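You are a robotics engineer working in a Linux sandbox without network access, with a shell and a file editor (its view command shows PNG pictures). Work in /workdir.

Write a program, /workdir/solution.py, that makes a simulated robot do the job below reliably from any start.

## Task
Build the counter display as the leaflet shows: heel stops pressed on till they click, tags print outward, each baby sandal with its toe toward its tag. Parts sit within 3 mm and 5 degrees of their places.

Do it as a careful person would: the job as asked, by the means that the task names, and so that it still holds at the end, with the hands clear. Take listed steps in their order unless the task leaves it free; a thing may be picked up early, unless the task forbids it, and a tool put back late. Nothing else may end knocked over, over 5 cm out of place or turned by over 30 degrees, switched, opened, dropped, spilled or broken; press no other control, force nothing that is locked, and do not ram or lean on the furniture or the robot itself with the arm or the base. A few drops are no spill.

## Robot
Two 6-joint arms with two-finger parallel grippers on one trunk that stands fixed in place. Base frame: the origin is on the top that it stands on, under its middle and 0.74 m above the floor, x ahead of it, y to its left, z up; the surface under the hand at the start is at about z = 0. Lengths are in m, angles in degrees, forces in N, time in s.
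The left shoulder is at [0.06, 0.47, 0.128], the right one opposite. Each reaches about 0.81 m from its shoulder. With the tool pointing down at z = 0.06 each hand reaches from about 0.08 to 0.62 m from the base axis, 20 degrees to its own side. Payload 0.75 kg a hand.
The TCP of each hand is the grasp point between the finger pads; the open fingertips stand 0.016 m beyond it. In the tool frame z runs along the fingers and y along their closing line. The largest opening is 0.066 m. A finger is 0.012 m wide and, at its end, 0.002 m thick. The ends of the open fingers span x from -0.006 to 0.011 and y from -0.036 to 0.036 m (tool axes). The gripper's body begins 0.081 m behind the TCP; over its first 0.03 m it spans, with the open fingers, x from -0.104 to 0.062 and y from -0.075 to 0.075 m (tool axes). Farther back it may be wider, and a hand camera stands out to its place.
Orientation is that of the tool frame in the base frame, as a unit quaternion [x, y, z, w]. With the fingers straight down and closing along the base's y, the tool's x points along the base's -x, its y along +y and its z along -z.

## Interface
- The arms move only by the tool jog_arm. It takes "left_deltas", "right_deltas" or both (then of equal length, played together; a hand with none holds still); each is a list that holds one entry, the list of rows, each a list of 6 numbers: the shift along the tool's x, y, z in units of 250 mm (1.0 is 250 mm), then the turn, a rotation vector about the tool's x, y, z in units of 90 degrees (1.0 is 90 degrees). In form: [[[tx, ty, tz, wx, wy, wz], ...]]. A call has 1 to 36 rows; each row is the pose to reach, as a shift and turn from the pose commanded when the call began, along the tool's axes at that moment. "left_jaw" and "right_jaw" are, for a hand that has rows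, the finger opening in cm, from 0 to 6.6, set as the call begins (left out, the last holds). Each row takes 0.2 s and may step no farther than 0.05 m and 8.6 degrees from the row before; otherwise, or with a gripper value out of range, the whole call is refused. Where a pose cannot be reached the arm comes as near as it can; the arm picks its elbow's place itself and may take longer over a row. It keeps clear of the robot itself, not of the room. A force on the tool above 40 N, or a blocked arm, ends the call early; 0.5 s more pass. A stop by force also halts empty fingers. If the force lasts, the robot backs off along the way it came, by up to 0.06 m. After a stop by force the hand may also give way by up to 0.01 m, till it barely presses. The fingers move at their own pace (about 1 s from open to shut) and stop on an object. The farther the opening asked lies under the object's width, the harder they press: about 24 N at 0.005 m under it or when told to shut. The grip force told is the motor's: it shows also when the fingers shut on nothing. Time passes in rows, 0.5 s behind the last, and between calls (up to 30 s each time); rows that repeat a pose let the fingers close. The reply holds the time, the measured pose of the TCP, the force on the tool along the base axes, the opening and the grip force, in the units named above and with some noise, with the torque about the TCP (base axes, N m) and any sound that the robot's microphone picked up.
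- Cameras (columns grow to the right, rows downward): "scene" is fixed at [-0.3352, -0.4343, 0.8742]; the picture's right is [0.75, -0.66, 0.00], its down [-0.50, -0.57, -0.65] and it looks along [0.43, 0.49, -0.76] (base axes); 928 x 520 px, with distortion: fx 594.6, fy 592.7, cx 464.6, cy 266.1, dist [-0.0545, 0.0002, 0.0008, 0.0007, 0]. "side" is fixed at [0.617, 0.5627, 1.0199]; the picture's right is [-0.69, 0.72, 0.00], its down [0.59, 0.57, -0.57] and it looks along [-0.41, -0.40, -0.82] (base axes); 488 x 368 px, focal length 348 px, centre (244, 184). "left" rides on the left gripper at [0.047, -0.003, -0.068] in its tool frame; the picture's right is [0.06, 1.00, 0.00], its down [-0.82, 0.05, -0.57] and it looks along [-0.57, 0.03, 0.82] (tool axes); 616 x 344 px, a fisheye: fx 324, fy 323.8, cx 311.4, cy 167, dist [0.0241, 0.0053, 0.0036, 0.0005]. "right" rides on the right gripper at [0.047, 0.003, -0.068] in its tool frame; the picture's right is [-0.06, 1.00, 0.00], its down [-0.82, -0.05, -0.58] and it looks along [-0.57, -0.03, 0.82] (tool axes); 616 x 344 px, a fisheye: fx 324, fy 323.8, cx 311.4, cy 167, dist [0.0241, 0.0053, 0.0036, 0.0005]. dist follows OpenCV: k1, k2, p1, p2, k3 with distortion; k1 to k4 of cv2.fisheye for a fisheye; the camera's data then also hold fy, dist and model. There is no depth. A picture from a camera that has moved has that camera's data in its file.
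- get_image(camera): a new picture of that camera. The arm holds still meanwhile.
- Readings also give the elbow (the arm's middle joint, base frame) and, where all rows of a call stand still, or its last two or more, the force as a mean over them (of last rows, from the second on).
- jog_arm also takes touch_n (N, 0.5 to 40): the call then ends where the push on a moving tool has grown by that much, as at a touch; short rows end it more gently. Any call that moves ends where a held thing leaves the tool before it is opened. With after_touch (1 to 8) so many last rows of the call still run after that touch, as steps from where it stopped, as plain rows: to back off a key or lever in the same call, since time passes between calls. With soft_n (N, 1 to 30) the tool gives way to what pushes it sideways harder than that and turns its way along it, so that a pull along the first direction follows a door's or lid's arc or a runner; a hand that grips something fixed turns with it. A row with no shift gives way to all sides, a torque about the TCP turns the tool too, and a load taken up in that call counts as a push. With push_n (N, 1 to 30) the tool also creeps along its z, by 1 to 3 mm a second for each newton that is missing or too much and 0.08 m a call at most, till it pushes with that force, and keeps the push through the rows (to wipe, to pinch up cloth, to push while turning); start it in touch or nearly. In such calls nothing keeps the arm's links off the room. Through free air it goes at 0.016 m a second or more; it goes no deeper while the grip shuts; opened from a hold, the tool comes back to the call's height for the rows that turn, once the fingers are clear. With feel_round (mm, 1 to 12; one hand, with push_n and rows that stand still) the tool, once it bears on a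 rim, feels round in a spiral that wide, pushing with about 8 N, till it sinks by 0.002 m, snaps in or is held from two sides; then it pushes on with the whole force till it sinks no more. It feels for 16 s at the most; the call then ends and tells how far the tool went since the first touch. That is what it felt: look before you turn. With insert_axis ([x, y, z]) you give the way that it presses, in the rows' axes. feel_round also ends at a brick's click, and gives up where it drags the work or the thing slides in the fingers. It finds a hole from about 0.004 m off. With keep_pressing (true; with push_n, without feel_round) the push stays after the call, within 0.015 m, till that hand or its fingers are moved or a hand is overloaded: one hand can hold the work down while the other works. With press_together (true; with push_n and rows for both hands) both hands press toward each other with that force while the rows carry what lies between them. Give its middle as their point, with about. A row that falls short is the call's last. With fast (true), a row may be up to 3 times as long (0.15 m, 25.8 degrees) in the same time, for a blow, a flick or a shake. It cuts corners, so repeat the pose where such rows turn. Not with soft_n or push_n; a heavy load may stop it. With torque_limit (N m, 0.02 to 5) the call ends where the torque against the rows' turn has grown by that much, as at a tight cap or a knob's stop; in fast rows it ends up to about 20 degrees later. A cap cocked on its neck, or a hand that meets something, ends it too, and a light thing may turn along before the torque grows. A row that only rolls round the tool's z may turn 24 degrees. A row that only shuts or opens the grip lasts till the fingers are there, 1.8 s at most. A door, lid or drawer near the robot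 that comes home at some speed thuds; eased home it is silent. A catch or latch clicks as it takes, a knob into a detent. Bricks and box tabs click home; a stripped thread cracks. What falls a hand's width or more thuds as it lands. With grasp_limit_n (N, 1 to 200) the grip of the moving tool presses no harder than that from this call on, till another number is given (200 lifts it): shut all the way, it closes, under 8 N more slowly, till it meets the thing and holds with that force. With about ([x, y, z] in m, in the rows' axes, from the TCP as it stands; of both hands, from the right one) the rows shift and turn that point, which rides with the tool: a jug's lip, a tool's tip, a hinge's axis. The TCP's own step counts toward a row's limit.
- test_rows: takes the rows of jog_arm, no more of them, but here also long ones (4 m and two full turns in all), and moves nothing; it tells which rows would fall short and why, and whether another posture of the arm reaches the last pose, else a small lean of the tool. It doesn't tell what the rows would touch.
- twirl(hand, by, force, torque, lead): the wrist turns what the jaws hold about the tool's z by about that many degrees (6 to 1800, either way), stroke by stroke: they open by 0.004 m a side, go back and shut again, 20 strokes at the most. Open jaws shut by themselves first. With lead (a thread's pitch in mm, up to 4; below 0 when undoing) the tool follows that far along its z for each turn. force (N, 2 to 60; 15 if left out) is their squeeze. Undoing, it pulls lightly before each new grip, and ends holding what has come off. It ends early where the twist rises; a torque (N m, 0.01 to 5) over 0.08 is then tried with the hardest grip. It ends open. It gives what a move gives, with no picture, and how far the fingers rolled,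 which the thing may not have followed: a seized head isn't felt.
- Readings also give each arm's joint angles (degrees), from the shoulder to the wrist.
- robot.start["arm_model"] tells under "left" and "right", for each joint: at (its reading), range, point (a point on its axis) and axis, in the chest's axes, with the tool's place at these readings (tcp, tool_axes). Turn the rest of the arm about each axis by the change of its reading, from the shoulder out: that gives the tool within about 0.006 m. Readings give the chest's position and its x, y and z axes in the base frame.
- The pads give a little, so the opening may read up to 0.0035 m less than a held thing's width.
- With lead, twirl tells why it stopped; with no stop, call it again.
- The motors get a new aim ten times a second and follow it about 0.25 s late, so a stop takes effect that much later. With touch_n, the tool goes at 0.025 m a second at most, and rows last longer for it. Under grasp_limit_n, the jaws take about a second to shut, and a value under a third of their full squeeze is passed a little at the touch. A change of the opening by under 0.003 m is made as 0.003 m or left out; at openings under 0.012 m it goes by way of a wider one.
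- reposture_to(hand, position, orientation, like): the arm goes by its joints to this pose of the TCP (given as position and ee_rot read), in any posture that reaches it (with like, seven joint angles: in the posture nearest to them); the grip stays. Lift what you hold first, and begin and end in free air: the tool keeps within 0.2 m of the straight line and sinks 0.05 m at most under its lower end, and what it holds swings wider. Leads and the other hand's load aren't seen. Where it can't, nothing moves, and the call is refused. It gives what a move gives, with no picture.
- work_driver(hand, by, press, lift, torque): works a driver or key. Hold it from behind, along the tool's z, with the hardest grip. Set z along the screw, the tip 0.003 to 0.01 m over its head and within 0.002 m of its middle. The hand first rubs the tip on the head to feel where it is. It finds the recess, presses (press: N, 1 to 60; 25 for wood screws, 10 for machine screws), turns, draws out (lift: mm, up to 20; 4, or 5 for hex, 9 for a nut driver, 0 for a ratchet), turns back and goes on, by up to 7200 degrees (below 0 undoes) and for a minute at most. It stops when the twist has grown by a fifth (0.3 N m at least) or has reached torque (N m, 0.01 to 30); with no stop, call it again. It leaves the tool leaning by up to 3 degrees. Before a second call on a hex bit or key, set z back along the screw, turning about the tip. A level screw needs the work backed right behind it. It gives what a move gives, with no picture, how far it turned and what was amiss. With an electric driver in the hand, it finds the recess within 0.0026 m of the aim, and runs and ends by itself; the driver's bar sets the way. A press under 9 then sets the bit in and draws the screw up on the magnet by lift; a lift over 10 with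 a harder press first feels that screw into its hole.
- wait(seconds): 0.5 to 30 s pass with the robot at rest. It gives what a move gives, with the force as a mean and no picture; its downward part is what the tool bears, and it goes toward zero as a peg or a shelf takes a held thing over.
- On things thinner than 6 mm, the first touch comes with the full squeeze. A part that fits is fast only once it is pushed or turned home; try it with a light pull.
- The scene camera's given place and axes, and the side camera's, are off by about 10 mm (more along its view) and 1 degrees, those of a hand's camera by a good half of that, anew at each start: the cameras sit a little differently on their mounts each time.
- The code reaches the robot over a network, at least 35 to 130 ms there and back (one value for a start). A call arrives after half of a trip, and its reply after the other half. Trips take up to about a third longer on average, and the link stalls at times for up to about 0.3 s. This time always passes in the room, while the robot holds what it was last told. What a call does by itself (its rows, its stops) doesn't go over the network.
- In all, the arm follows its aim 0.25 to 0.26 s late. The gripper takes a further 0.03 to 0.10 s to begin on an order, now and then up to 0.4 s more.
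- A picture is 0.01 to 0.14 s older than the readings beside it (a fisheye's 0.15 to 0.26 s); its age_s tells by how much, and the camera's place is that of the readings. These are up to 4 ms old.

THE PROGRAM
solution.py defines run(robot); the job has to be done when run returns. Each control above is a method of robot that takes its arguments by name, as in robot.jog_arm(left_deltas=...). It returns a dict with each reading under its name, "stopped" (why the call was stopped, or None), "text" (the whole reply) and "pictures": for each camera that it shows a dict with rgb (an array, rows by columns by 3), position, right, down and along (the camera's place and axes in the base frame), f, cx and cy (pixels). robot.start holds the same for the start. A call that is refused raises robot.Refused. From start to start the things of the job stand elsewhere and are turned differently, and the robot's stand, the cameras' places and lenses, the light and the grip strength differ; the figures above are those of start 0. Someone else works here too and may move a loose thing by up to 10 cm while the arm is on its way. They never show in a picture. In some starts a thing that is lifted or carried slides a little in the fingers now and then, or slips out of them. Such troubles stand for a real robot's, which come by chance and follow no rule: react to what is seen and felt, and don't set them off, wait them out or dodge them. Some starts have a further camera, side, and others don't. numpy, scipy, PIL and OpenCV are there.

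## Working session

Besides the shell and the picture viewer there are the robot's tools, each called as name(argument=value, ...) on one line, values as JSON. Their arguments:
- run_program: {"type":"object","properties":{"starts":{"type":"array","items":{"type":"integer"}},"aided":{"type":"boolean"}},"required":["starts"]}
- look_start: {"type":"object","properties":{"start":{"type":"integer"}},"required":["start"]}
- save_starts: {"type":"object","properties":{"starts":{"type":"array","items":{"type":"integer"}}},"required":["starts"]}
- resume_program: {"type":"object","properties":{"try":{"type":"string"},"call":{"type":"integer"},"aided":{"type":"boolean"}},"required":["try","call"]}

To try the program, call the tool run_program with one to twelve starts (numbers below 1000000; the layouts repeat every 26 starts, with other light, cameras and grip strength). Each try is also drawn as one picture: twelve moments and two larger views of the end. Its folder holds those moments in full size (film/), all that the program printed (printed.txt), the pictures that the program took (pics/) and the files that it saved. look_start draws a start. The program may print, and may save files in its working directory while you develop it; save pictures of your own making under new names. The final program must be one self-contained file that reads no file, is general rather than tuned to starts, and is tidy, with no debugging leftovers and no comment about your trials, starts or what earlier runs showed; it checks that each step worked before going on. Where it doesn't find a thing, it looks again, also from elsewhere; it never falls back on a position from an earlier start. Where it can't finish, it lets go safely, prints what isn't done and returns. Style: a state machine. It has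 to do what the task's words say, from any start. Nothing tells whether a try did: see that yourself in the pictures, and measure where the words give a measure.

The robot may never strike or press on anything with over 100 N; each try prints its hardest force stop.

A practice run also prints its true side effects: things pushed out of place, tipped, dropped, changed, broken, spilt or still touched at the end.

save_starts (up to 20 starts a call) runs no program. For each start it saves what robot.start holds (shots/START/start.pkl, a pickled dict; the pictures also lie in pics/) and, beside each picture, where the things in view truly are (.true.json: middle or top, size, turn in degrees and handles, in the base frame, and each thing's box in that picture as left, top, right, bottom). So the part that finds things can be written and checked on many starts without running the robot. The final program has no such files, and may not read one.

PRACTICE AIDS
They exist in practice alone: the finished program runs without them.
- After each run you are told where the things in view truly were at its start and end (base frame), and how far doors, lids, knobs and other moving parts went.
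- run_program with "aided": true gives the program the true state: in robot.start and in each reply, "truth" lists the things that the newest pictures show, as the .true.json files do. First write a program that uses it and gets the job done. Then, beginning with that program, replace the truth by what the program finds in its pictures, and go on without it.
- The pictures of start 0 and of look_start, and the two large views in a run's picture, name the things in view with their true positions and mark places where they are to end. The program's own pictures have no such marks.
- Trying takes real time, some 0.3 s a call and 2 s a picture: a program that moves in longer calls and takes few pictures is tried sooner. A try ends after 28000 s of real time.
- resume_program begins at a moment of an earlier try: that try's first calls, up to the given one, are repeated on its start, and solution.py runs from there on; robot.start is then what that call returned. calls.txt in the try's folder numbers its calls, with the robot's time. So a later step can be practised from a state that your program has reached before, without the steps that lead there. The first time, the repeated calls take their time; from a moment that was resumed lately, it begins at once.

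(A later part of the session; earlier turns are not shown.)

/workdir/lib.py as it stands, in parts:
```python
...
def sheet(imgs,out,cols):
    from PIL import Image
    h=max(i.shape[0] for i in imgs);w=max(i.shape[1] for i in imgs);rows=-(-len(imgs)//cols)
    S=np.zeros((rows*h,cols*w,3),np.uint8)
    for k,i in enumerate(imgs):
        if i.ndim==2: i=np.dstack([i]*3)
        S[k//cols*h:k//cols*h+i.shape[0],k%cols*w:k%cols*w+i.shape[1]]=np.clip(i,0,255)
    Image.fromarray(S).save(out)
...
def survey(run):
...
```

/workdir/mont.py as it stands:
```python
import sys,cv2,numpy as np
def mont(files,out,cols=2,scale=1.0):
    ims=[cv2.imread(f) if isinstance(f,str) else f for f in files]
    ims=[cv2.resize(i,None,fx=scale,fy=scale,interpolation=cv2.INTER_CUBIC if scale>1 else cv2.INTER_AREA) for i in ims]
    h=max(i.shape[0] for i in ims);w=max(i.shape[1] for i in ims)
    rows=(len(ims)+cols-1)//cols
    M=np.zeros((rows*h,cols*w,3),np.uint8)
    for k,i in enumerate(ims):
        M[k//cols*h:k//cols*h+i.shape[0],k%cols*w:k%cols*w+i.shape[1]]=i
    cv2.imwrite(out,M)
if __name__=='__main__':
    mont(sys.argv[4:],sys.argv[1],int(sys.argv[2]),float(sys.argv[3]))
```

```bash
cd /workdir && cat src/g_calibration.py src/h_room.py dev/m2.py
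```

```text
# ---------------------------------------------------------------- calibration on the plate and the fingers

CELL = 0.004
GRID = np.stack(np.meshgrid(np.arange(-0.08, 0.76, CELL), np.arange(-0.8, 0.8, CELL), [0.0], indexing="ij"), -1)[:, :, 0]
PLATE_FREEDOM = np.array([1.0, 1.0, 0.3 * MM, 0.03 * DEG, 0.03 * DEG, 3.0])
Sighting = namedtuple("Sighting", "arm q seen information of_plate")


def from_above(view, image, z, depth=None):
    """The image as it would lie on a level plane at this height, and where that plane is in view."""
    uv = view.project(GRID + Z * z)
    clear = view.is_clear(uv)
    if depth is not None:
        clear &= view.sample(depth, uv) > norm(GRID + Z * z - view.eye)
    return view.sample(image, uv), clear


def stencil(half_x, half_y, yaw, size):
    cells = np.stack(np.meshgrid(*[np.arange(-size, size + 1) * CELL] * 2, indexing="ij"), -1) @ rot_z(yaw)[:2, :2]
    return np.clip((np.array([half_x, half_y]) - abs(cells)) / CELL + 0.5, 0, 1).prod(-1).astype(np.float32)


def plate_guesses(view):
    """Poses at which a light, plain patch of the plate's size lies in the picture, the likeliest first."""
    light, clear = from_above(view, cv2.GaussianBlur(view.feature("light"), (0, 0), 1.5), PLATE_TOP)
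    clear = clear.astype(np.float32)
    bright = clear * np.clip(1 + (light - np.percentile(light[clear > 0], 93)), 0, 1).astype(np.float32)
    guesses = []
    for yaw in np.arange(-90, 90, 10) * DEG:
        inner = stencil(0.11, 0.125, yaw, 55)
        ring = stencil(0.14, 0.155, yaw, 55) - stencil(0.12, 0.135, yaw, 55)
        score = sum(sign * cv2.filter2D(bright, -1, kernel) / (cv2.filter2D(clear, -1, kernel) + 0.3 * kernel.sum())
                    for sign, kernel in ((1, inner), (-1, ring)))
        at = np.unravel_index(np.argmax(score), score.shape)
        guesses += [(score[at], pose(GRID[at], rot_z(yaw + turn))) for turn in (0, np.pi)]
    return [T for _, T in sorted(guesses, key=lambda guess: -guess[0])]


class Calibration:
    """Estimates both arms' faults and the plate's pose from all sightings together."""

    def __init__(self, arms):
        self.arms, self.sightings, self.plate = arms, [], None
        count = len(FAULT_SIZE)
        self.columns = {arm: slice(6 + k * count, 6 + (k + 1) * count) for k, arm in enumerate(arms)}
        self.prior = np.diag(np.r_[PLATE_FREEDOM, FAULT_SIZE, FAULT_SIZE] ** -2.0)
        self.information = self.prior

    @staticmethod
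    def weakened(information, shift, turn):
        """The information left when the pose itself is only good to these deviations."""
        return np.linalg.inv(np.linalg.inv(information + spread(1.0, 1.0)) + np.linalg.inv(spread(shift, turn)))

    def see_fingers(self, view):
        fits = [fit_outline([view], lambda eye: finger_outline(view.opening), view.tool @ pose(shift),
                            spread(8 * MM, DEG), (32, 16, 8, 4, 2), masked=False)
                for shift in itertools.product(*[(0, -8 * MM, 8 * MM)] * 3)]
        fit = max(fits, key=lambda fit: fit.matched)
        if support(fit) > 0.8:
            self.add(view, fit, 0.5 * MM, 0.4 * DEG, False)
        return support(fit) > 0.8

    def see_plate(self, view, occluders):
        """Adds a sighting of the plate if it shows well in the view."""
        known = any(s.of_plate and s.arm is view.arm for s in self.sightings)
        guesses = [self.plate] if known else plate_guesses(view)[:8]
        fits = [fit_outline([view], plate_outline, T, spread(0.02, 3 * DEG), reaches, occluders)
                for T in guesses for reaches in ((20, 12, 6, 3, 2, 2), (10, 6, 3, 2, 2), (4, 2, 2))]
        fit = max(fits, key=lambda fit: fit.matched)
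        if fit.matched < 60 or support(fit) < 0.75:
            return False
        if self.plate is None:
            self.plate = pose(fit.T[:3, 3] * [1, 1, 0], rot_z(heading(fit.T)))
        self.add(view, fit, 0.3 * MM, 0.07 * DEG, True)
        return True

    def add(self, view, fit, shift, turn, of_plate):
        axes = np.kron(np.eye(2), fit.T[:3, :3])
        information = axes.T @ self.weakened(fit.information, shift, turn) @ axes
        self.sightings.append(Sighting(view.arm, view.q, inverse(view.T) @ fit.T, information, of_plate))
        self.solve()
        view.refresh()

    def terms(self, sighting):
        """A sighting's miss and its slopes by all unknowns, along the seen thing's own axes."""
        arm = sighting.arm

        def seen():
            return (arm.camera(sighting.q) if sighting.of_plate else arm.mount) @ sighting.seen
        slopes = np.zeros((6, len(self.prior)))
        slopes[:, :6] = -np.eye(6) * sighting.of_plate
        slopes[:, self.columns[arm]] = arm.slopes(seen)
        axes = np.kron(np.eye(2), seen()[:3, :3].T)
        return axes @ difference(seen(), self.plate if sighting.of_plate else np.eye(4)), axes @ slopes

    def solve(self):
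        for _ in range(3):
            level = np.zeros(6) if self.plate is None else difference(self.plate, pose(self.plate[:3, 3] * [1, 1, 0], rot_z(heading(self.plate))))
            information, pull = self.prior.copy(), self.prior @ np.concatenate([level] + [arm.fault for arm in self.arms])
            for sighting in self.sightings:
                miss, slopes = self.terms(sighting)
                weight = sighting.information
                if sighting is not self.sightings[-1]:
                    weight = weight / (1 + miss @ weight @ miss / 50)
                information += slopes.T @ weight @ slopes
                pull += slopes.T @ weight @ miss
            step = -np.linalg.solve(information, pull)
            if self.plate is not None:
                self.plate = nudged(self.plate, step[:6])
            for arm in self.arms:
                arm.calibrate(arm.fault + step[self.columns[arm]])
            self.information = information
            if abs(step).max() < 1e-3:
                break

    def forecast(self, view):
        """What a sighting of the plate in a view yet to be taken would add to the information."""
        edges = plate_outline(apply(inverse(self.plate), view.eye))
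        points, along = np.vstack([e.points for e in edges]), np.vstack([e.along for e in edges])
        uv = view.project(apply(self.plate, points))
        normal = unit(view.project(apply(self.plate, points + 1e-4 * along)) - uv) @ [[0, 1], [-1, 0]]
        clear = view.is_clear(uv + 10 * normal) & view.is_clear(uv - 10 * normal)
        if clear.mean() < 0.6:
            return None
        slope = Match(view, points[clear], uv[clear], normal[clear], None, None, None).misses(self.plate)[1]
        slopes = self.terms(Sighting(view.arm, view.q, inverse(view.T) @ self.plate, None, True))[1]
        slopes = np.kron(np.eye(2), self.plate[:3, :3]) @ slopes
        return slopes.T @ self.weakened(slope.T @ slope / 0.64, 0.3 * MM, 0.07 * DEG) @ slopes

    def best_viewpoints(self, last, router, count):
        """Joint angles from which further sightings of the plate tell the most about an arm."""
        arm, random, options = last.arm, np.random.default_rng(1), []
        for _ in range(6000):
            R = rot_z(random.uniform(-np.pi, np.pi)) @ rot(np.r_[random.uniform(-0.6, 0.6, 2), 0]) @ DOWN
            T = pose(self.plate[:3, 3] + np.r_[random.uniform(-0.3, 0.3, 2), random.uniform(0.17, 0.34)], R)
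            camera = apply(inverse(T @ arm.nominal_mount), self.plate[:3, 3])
            q = arm.joints(T) if camera[2] > 0.8 * norm(camera) and camera[1] < 0 else None
            if q is not None and len(options) < 70 and router.gap(q) > 0.03:
                gain = self.forecast(View(last.picture, arm, q))
                options += [(q, gain)] * (gain is not None)
        chosen, information = [], self.information
        for _ in range(min(count, len(options))):
            q, gain = options.pop(int(np.argmax([np.linalg.slogdet(information + gain)[1] for _, gain in options])))
            chosen, information = chosen + [q], information + gain
        return chosen


def in_order(start, stops):
    """The joint angles ordered into a short tour."""
    tour, stops = [start], list(stops)
    while stops:
        tour.append(stops.pop(int(np.argmin([(abs(q - tour[-1]) * [2, 2, 2, 1, 1, 1]).max() for q in stops]))))
    return tour[1:]


# ---------------------------------------------------------------- the room

LEAFLET_HALF_WIDTH, LEAFLET_HALF_DEPTH, LEAFLET_HEIGHT = 0.21, 0.097, 0.283
PARTS_ZONE = box((-1, -1, 0), (1, 1, 0.125))
LEAFLET_ZONE = box((0.5, -1, 0), (1, 1, 0.3))


def leaflet_solids():
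    """The folded card in its own frame, on the table under its ridge."""
    lean, length = np.arctan2(LEAFLET_HALF_DEPTH, LEAFLET_HEIGHT), np.hypot(LEAFLET_HALF_DEPTH, LEAFLET_HEIGHT)
    panel = [box((-0.002, -LEAFLET_HALF_WIDTH, 0), (0.04, LEAFLET_HALF_WIDTH, length))]
    return [solid for turn in (0, np.pi)
            for solid in placed(pose(turn=rot_z(turn)) @ pose(-X * LEAFLET_HALF_DEPTH, rot_y(lean)), panel)] + [
        box((-0.07, -LEAFLET_HALF_WIDTH, 0), (0.07, LEAFLET_HALF_WIDTH, 0.08))]


class Room:
    """Where the table was seen bare. Walls are taken to stand wherever the table seen so far ends."""

    def __init__(self):
        self.bare, self.seen, self.covered = np.zeros((3,) + GRID.shape[:2])
        self.back, self.left, self.right = 0.6, 0.57, -0.57
        self.leaflet = None

    def walls(self):
        return [box((self.back, -2, 0), (2, 2, 2)), box((-2, self.left, 0), (2, 2, 2)), box((-2, -2, 0), (2, self.right, 2))]

    def solids(self):
        return self.walls() + ([LEAFLET_ZONE] if self.leaflet is None else placed(self.leaflet, leaflet_solids()))

    @staticmethod
    def is_steep(view, points):
        distance = norm(points - view.eye)
        return (distance < 0.55) & (view.eye[2] > 0.62 * distance)

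    def add(self, view):
        table, clear = from_above(view, view.feature("table"), 0.0, view.depth_image(Space(view.robot_shape), 0.01))
        clear &= view.eye[2] > 0.3 * norm(GRID - view.eye)
        self.seen += clear
        self.bare += clear * table
        inner = cv2.erode(clear.astype(np.uint8), np.ones((11, 11), np.uint8)) > 0
        self.covered += inner & self.is_steep(view, GRID)
        bare = cv2.morphologyEx((self.bare > 0.7).astype(np.uint8), cv2.MORPH_OPEN, np.ones((7, 7), np.uint8))
        _, labels, stats, _ = cv2.connectedComponentsWithStats(bare)
        cells = GRID[(bare > 0) & (stats[labels, cv2.CC_STAT_AREA] > 500) & (GRID[..., 0] > 0.05)]
        if len(cells) > 500:
            x, y = np.sort(cells[:, 0]), np.sort(cells[:, 1])
            self.back, self.left, self.right = max(0.6, x[-20]), max(0.57, y[-20]), min(-0.57, y[20])

    def find_leaflet(self, plate):
        """Fits the leaflet's footprint to the gap in the bare table beyond the plate."""
        bare = np.minimum(self.bare, 1).astype(np.float32)
        taken = ((self.seen > 0) - bare).astype(np.float32)
        ahead = GRID[..., 0] > plate[0, 3] + 0.15
        best = []
        for yaw in np.arange(-20, 21, 2) * DEG:
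            inner = stencil(LEAFLET_HALF_DEPTH, LEAFLET_HALF_WIDTH, yaw, 66)
            ring = stencil(LEAFLET_HALF_DEPTH + 0.016, LEAFLET_HALF_WIDTH + 0.016, yaw, 66) - inner
            rim = inner - stencil(LEAFLET_HALF_DEPTH - 0.016, LEAFLET_HALF_WIDTH - 0.016, yaw, 66)
            score = (cv2.filter2D(bare, -1, ring - 2 * inner) + 0.3 * cv2.filter2D(taken, -1, rim)) / ring.sum() * ahead
            at = np.unravel_index(np.argmax(score), score.shape)
            best.append((score[at], pose(GRID[at], rot_z(yaw))))
        score, T = max(best, key=lambda entry: entry[0])
        self.leaflet = T if score > 0.5 else None
        return score

    def wanted(self, plate):
        """Spots on the table where a part could lie, and what a further view of each is worth."""
        spots, covered = GRID[::6, ::6].reshape(-1, 3), self.covered[::6, ::6].ravel()
        keep = ((spots[:, 0] > -0.03) & (spots[:, 0] < self.back + 0.02) & (spots[:, 1] < self.left + 0.02)
                & (spots[:, 1] > self.right - 0.02))
        taken = TRUNK + placed(plate, PLATE_SOLIDS[:1]) + ([] if self.leaflet is None else placed(self.leaflet, leaflet_solids()))
        keep &= Space(taken).distances(spots + Z * 0.01).min(0) > 0.015
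        return spots[keep], np.array([1.0, 0.35, 0.05, 0.0])[np.minimum(covered[keep], 3).astype(int)]


def lookouts(last):
    """The views that an arm could take from high above the table."""
    arm, views = last.arm, []
    for bearing in np.arange(-45, 121, 15) * DEG:
        for radius, z, tilt in ((0.2, 0.28, 15), (0.2, 0.22, 40), (0.3, 0.28, 15), (0.4, 0.28, 15), (0.36, 0.3, 0), (0.45, 0.32, -15)):
            for roll in (0, -60, 60) if bearing < 20 * DEG else (0,):
                q = arm.joints(perch(arm, bearing, radius, z, tilt * DEG) @ pose(turn=rot_z(roll * DEG)))
                if q is not None:
                    views.append(q)
    return views


def shown(last, q, spots, space):
    """Which spots a picture from these joint angles would show well."""
    view = View(last.picture, last.arm, q)
    uv = view.project(spots[:, None] + 0.02 * np.array([X, -X, Y, -Y, 2 * Z]))
    return view.is_clear(uv).all(1) & Room.is_steep(view, spots) & ~space.hides(view.eye, spots + Z * 0.01)


TRUTH=[('short post', [0.524, 0.302, 0.024], [0.026, 0.026, 0.048], -10.0), ('short post', [0.489, 0.214, 0.024], [0.026, 0.026, 0.048], 162.0), ('display shelf', [0.258, 0.204, 0.009], [0.058, 0.176, 0.017], -91.0), ('article tag', [0.605, -0.277, 0.017], [0.044, 0.009, 0.034], -97.0), ('baby sandal', [0.45, -0.411, 0.028], [0.047, 0.135, 0.055], -108.0), ('medium post', [0.451, 0.146, 0.042], [0.026, 0.026, 0.083], -99.0), ('medium post', [0.233, 0.419, 0.042], [0.026, 0.026, 0.083], 34.0), ('display shelf', [0.271, 0.283, 0.009], [0.058, 0.176, 0.017], -89.0), ('article tag', [0.481, -0.136, 0.017], [0.044, 0.009, 0.034], 3.0), ('baby sandal', [0.408, -0.253, 0.024], [0.048, 0.135, 0.047], -12.0), ('tall post', [0.353, 0.346, 0.059], [0.026, 0.026, 0.118], -73.0), ('tall post',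 [0.406, 0.281, 0.059], [0.026, 0.026, 0.118], -109.0), ('display shelf', [0.4, 0.423, 0.009], [0.058, 0.176, 0.017], -93.0), ('article tag', [0.657, -0.251, 0.017], [0.044, 0.009, 0.034], 14.0), ('baby sandal', [0.244, -0.229, 0.027], [0.047, 0.135, 0.054], -74.0), ('heel stop', [0.485, -0.272, 0.011], [0.02, 0.02, 0.022], -58.0)]
def main(robot):
    arms=[Arm(robot,n) for n in('left','right')]
    cal=Calibration(arms);room=Room();views=[];REC.extra['views']=shots=[]
    def others(arm): return [s for a in arms if a is not arm for s in link_solids(a.frames(a.q))]
    def router(arm): return Router(arm,Space([PARTS_ZONE]+room.solids()+TRUNK+others(arm)),arm.opening)
    def go(arm,q):
        t=_time.process_time();p=router(arm).route(arm.aim,q)
        if p is None: print('no route',q/DEG,router(arm).gap(q));return False
        try: arm.follow(p)
        except Trouble as e: print(e,arm.reply['text'][:100]);return False
        return True
    def look(arm,tag):
        v=arm.look();views.append(v);shots.append((len(REC.log)-1,arm.name,v.q,tag))
        v.robot_shape=TRUNK+others(arm)+link_solids(arm.frames(arm.q))[:2]
        REC.extra.setdefault('shapes',[]).append([tuple(s) for s in v.robot_shape])
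        if sum(s.arm is arm and not s.of_plate for s in cal.sightings)<3 and not cal.see_fingers(v): print('no fingers')
        ok=cal.see_plate(v,Space(v.robot_shape))
        if not ok and tag!='survey' and tag!='leaflet': print('no plate',tag,arm.name)
        if tag=='survey': room.add(v)
        return v,ok
    def park(arm): go(arm,arm.joints(perch(arm,12*DEG,.28,.28)))
    park(arms[1])
    for arm in arms:
        for o in((62,.36,.3,0),(64,.48,.28,-10),(45,.36,.3,0),(75,.4,.3,0)):
            q=arm.joints(perch(arm,o[0]*DEG,o[1],o[2],o[3]*DEG))
            if q is not None and go(arm,q):
                v,ok=look(arm,'over')
                if ok: break
        for q in in_order(arm.aim,cal.best_viewpoints(v,router(arm),5)):
            if go(arm,q): look(arm,'cal')
        for w in views:
            if w.arm is arm: w.refresh();room.add(w)
        room.find_leaflet(cal.plate)
        park(arm)
    solids=[x for n,c,sz,yaw in TRUTH for x in placed(pose(c,rot_z(yaw*DEG)),[box(-np.array(sz)/2,np.array(sz)/2)])]+[box((-1,-1,0),(1,1,.025))]
    def router(arm): return Router(arm,Space(solids+room.solids()+TRUNK+others(arm)),arm.opening)
    def orbit(arm,c,dirs,dist,tag):
        qs=[]
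        for az,el in dirs:
            w=-rot_z(az*DEG)@rot_y(-el*DEG)@X;best=[]
            for d in(dist,dist+.03):
              for spin in np.arange(0,360,20)*DEG:
                a=unit(np.array([0,-.22,1.]));R0=Rotation.align_vectors([w],[a])[0].as_matrix();C=pose(np.array(c)-w*d,rot(w*spin)@R0)
                q=arm.joints(C@inverse(arm.mount))
                if q is not None and router(arm).gap(q)>.02: best.append((d*100+abs(q[3])+.3*abs(q[5]),q))
            if best: qs.append(min(best,key=lambda b:b[0])[1])
        print(tag,len(qs),'of',len(dirs))
        for q in in_order(arm.aim,qs):
            if go(arm,q):
                v=arm.look();views.append(v);shots.append((len(REC.log)-1,arm.name,v.q,tag));REC.extra['shapes'].append([tuple(s) for s in TRUNK+others(arm)+link_solids(arm.frames(arm.q))[:2]])
    R=arms[1];L=arms[0]
    for k,(n,c,sz,yaw) in enumerate(TRUTH):
        if n=='baby sandal': orbit(R,c,[(0,89)]+[(yaw+a,60) for a in range(0,360,90)]+[(yaw+a,32) for a in range(0,360,45)],.16,'sandal%d'%k)
    orbit(R,TRUTH[15][1],[(0,89),(200,60),(290,35),(220,25)],.13,'stop')
    orbit(R,TRUTH[8][1],[(0,89),(200,55),(290,45),(90,50),(-90,30)],.13,'tag')
    P=room.leaflet@np.array([-.097+.02,-.15,.06,1])
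    orbit(R,P[:3],[(180,35),(200,30),(190,45),(215,35)],.135,'leaflet')
    park(R)
    orbit(L,TRUTH[6][1],[(0,89),(90,50),(0,30),(-60,35)],.15,'post')
    orbit(L,TRUTH[2][1],[(0,89),(180,55),(-90,40),(90,45),(0,50),(150,30)],.17,'shelf')
    park(L);sc=0
    c=np.array([(lambda m:m@s.information@m)(cal.terms(s)[0]) for s in cal.sightings if s.of_plate])
    print('plate',show(cal.plate),'walls %.3f %.3f %.3f'%(room.back,room.left,room.right),'leaflet %.2f'%sc,room.leaflet is not None and show(room.leaflet))
    print('n',len(views),'retakes',sum(l[0]=='get_image' for l in REC.log)-len(views),'chi',np.round(c).astype(int),'cpu %.0f'%_time.process_time())
    REC.extra.update(plate=cal.plate,faults={a.name:a.fault for a in arms},leaflet=room.leaflet,colours={a.name:a.table_colour for a in arms})
```

```bash
cd /workdir && cat > t1.py <<'E'
exec(open('lib.py').read())
views,arms,extra=survey('011_start30')
from collections import Counter
print(Counter(v.tag for v in views))
vs=[v for v in views if v.tag=='sandal4']
sheet([v.rgb for v in vs[:12]],'v/a.png',3)
E
python3 t1.py
```

```text
Counter({'sandal14': 13, 'sandal9': 12, 'sandal4': 11, 'cal': 10, 'shelf': 6, 'tag': 4, 'leaflet': 4, 'post': 4, 'stop': 3, 'over': 2})
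```

View /workdir/v/a.png

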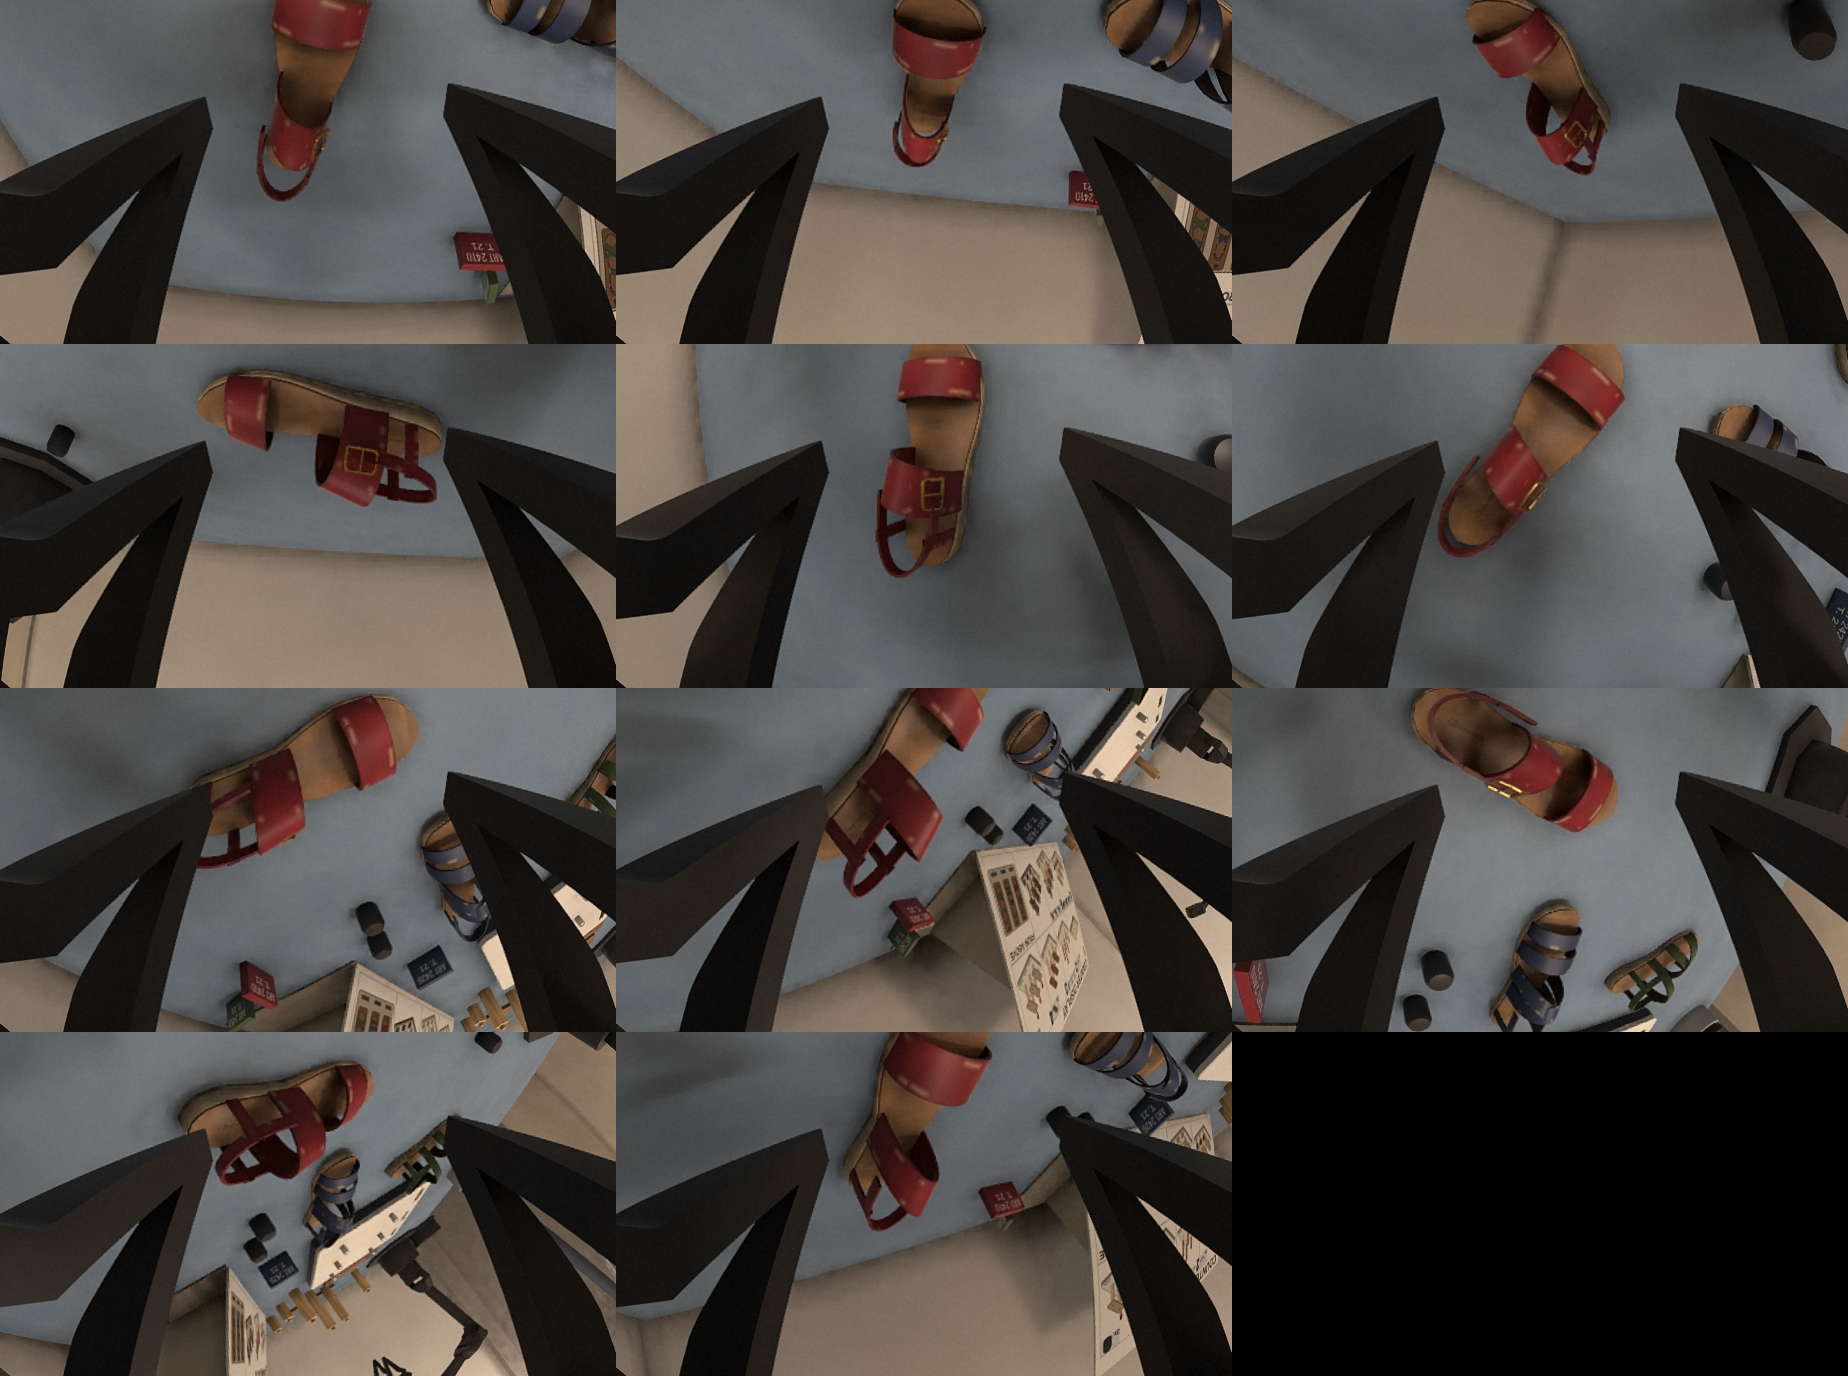

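```bash
cd /workdir && cat > t1.py <<'E'
exec(open('lib.py').read())
views,arms,extra=survey('011_start56')
from collections import Counter
print(Counter(v.tag for v in views))
vs=[v for v in views if v.tag=='sandal9'][:6]+[v for v in views if v.tag=='sandal14'][:6]
sheet([v.rgb for v in vs[:12]],'v/a.png',3)
vs=[v for v in views if v.tag in('shelf','post')]+[v for v in views if v.tag in('stop',)][:2]
sheet([v.rgb for v in vs[:12]],'v/b.png',3)
E
python3 t1.py
```

```text
Counter({'sandal14': 13, 'sandal4': 12, 'sandal9': 12, 'cal': 10, 'shelf': 6, 'leaflet': 4, 'post': 4, 'stop': 3, 'tag': 3, 'over': 2})
```

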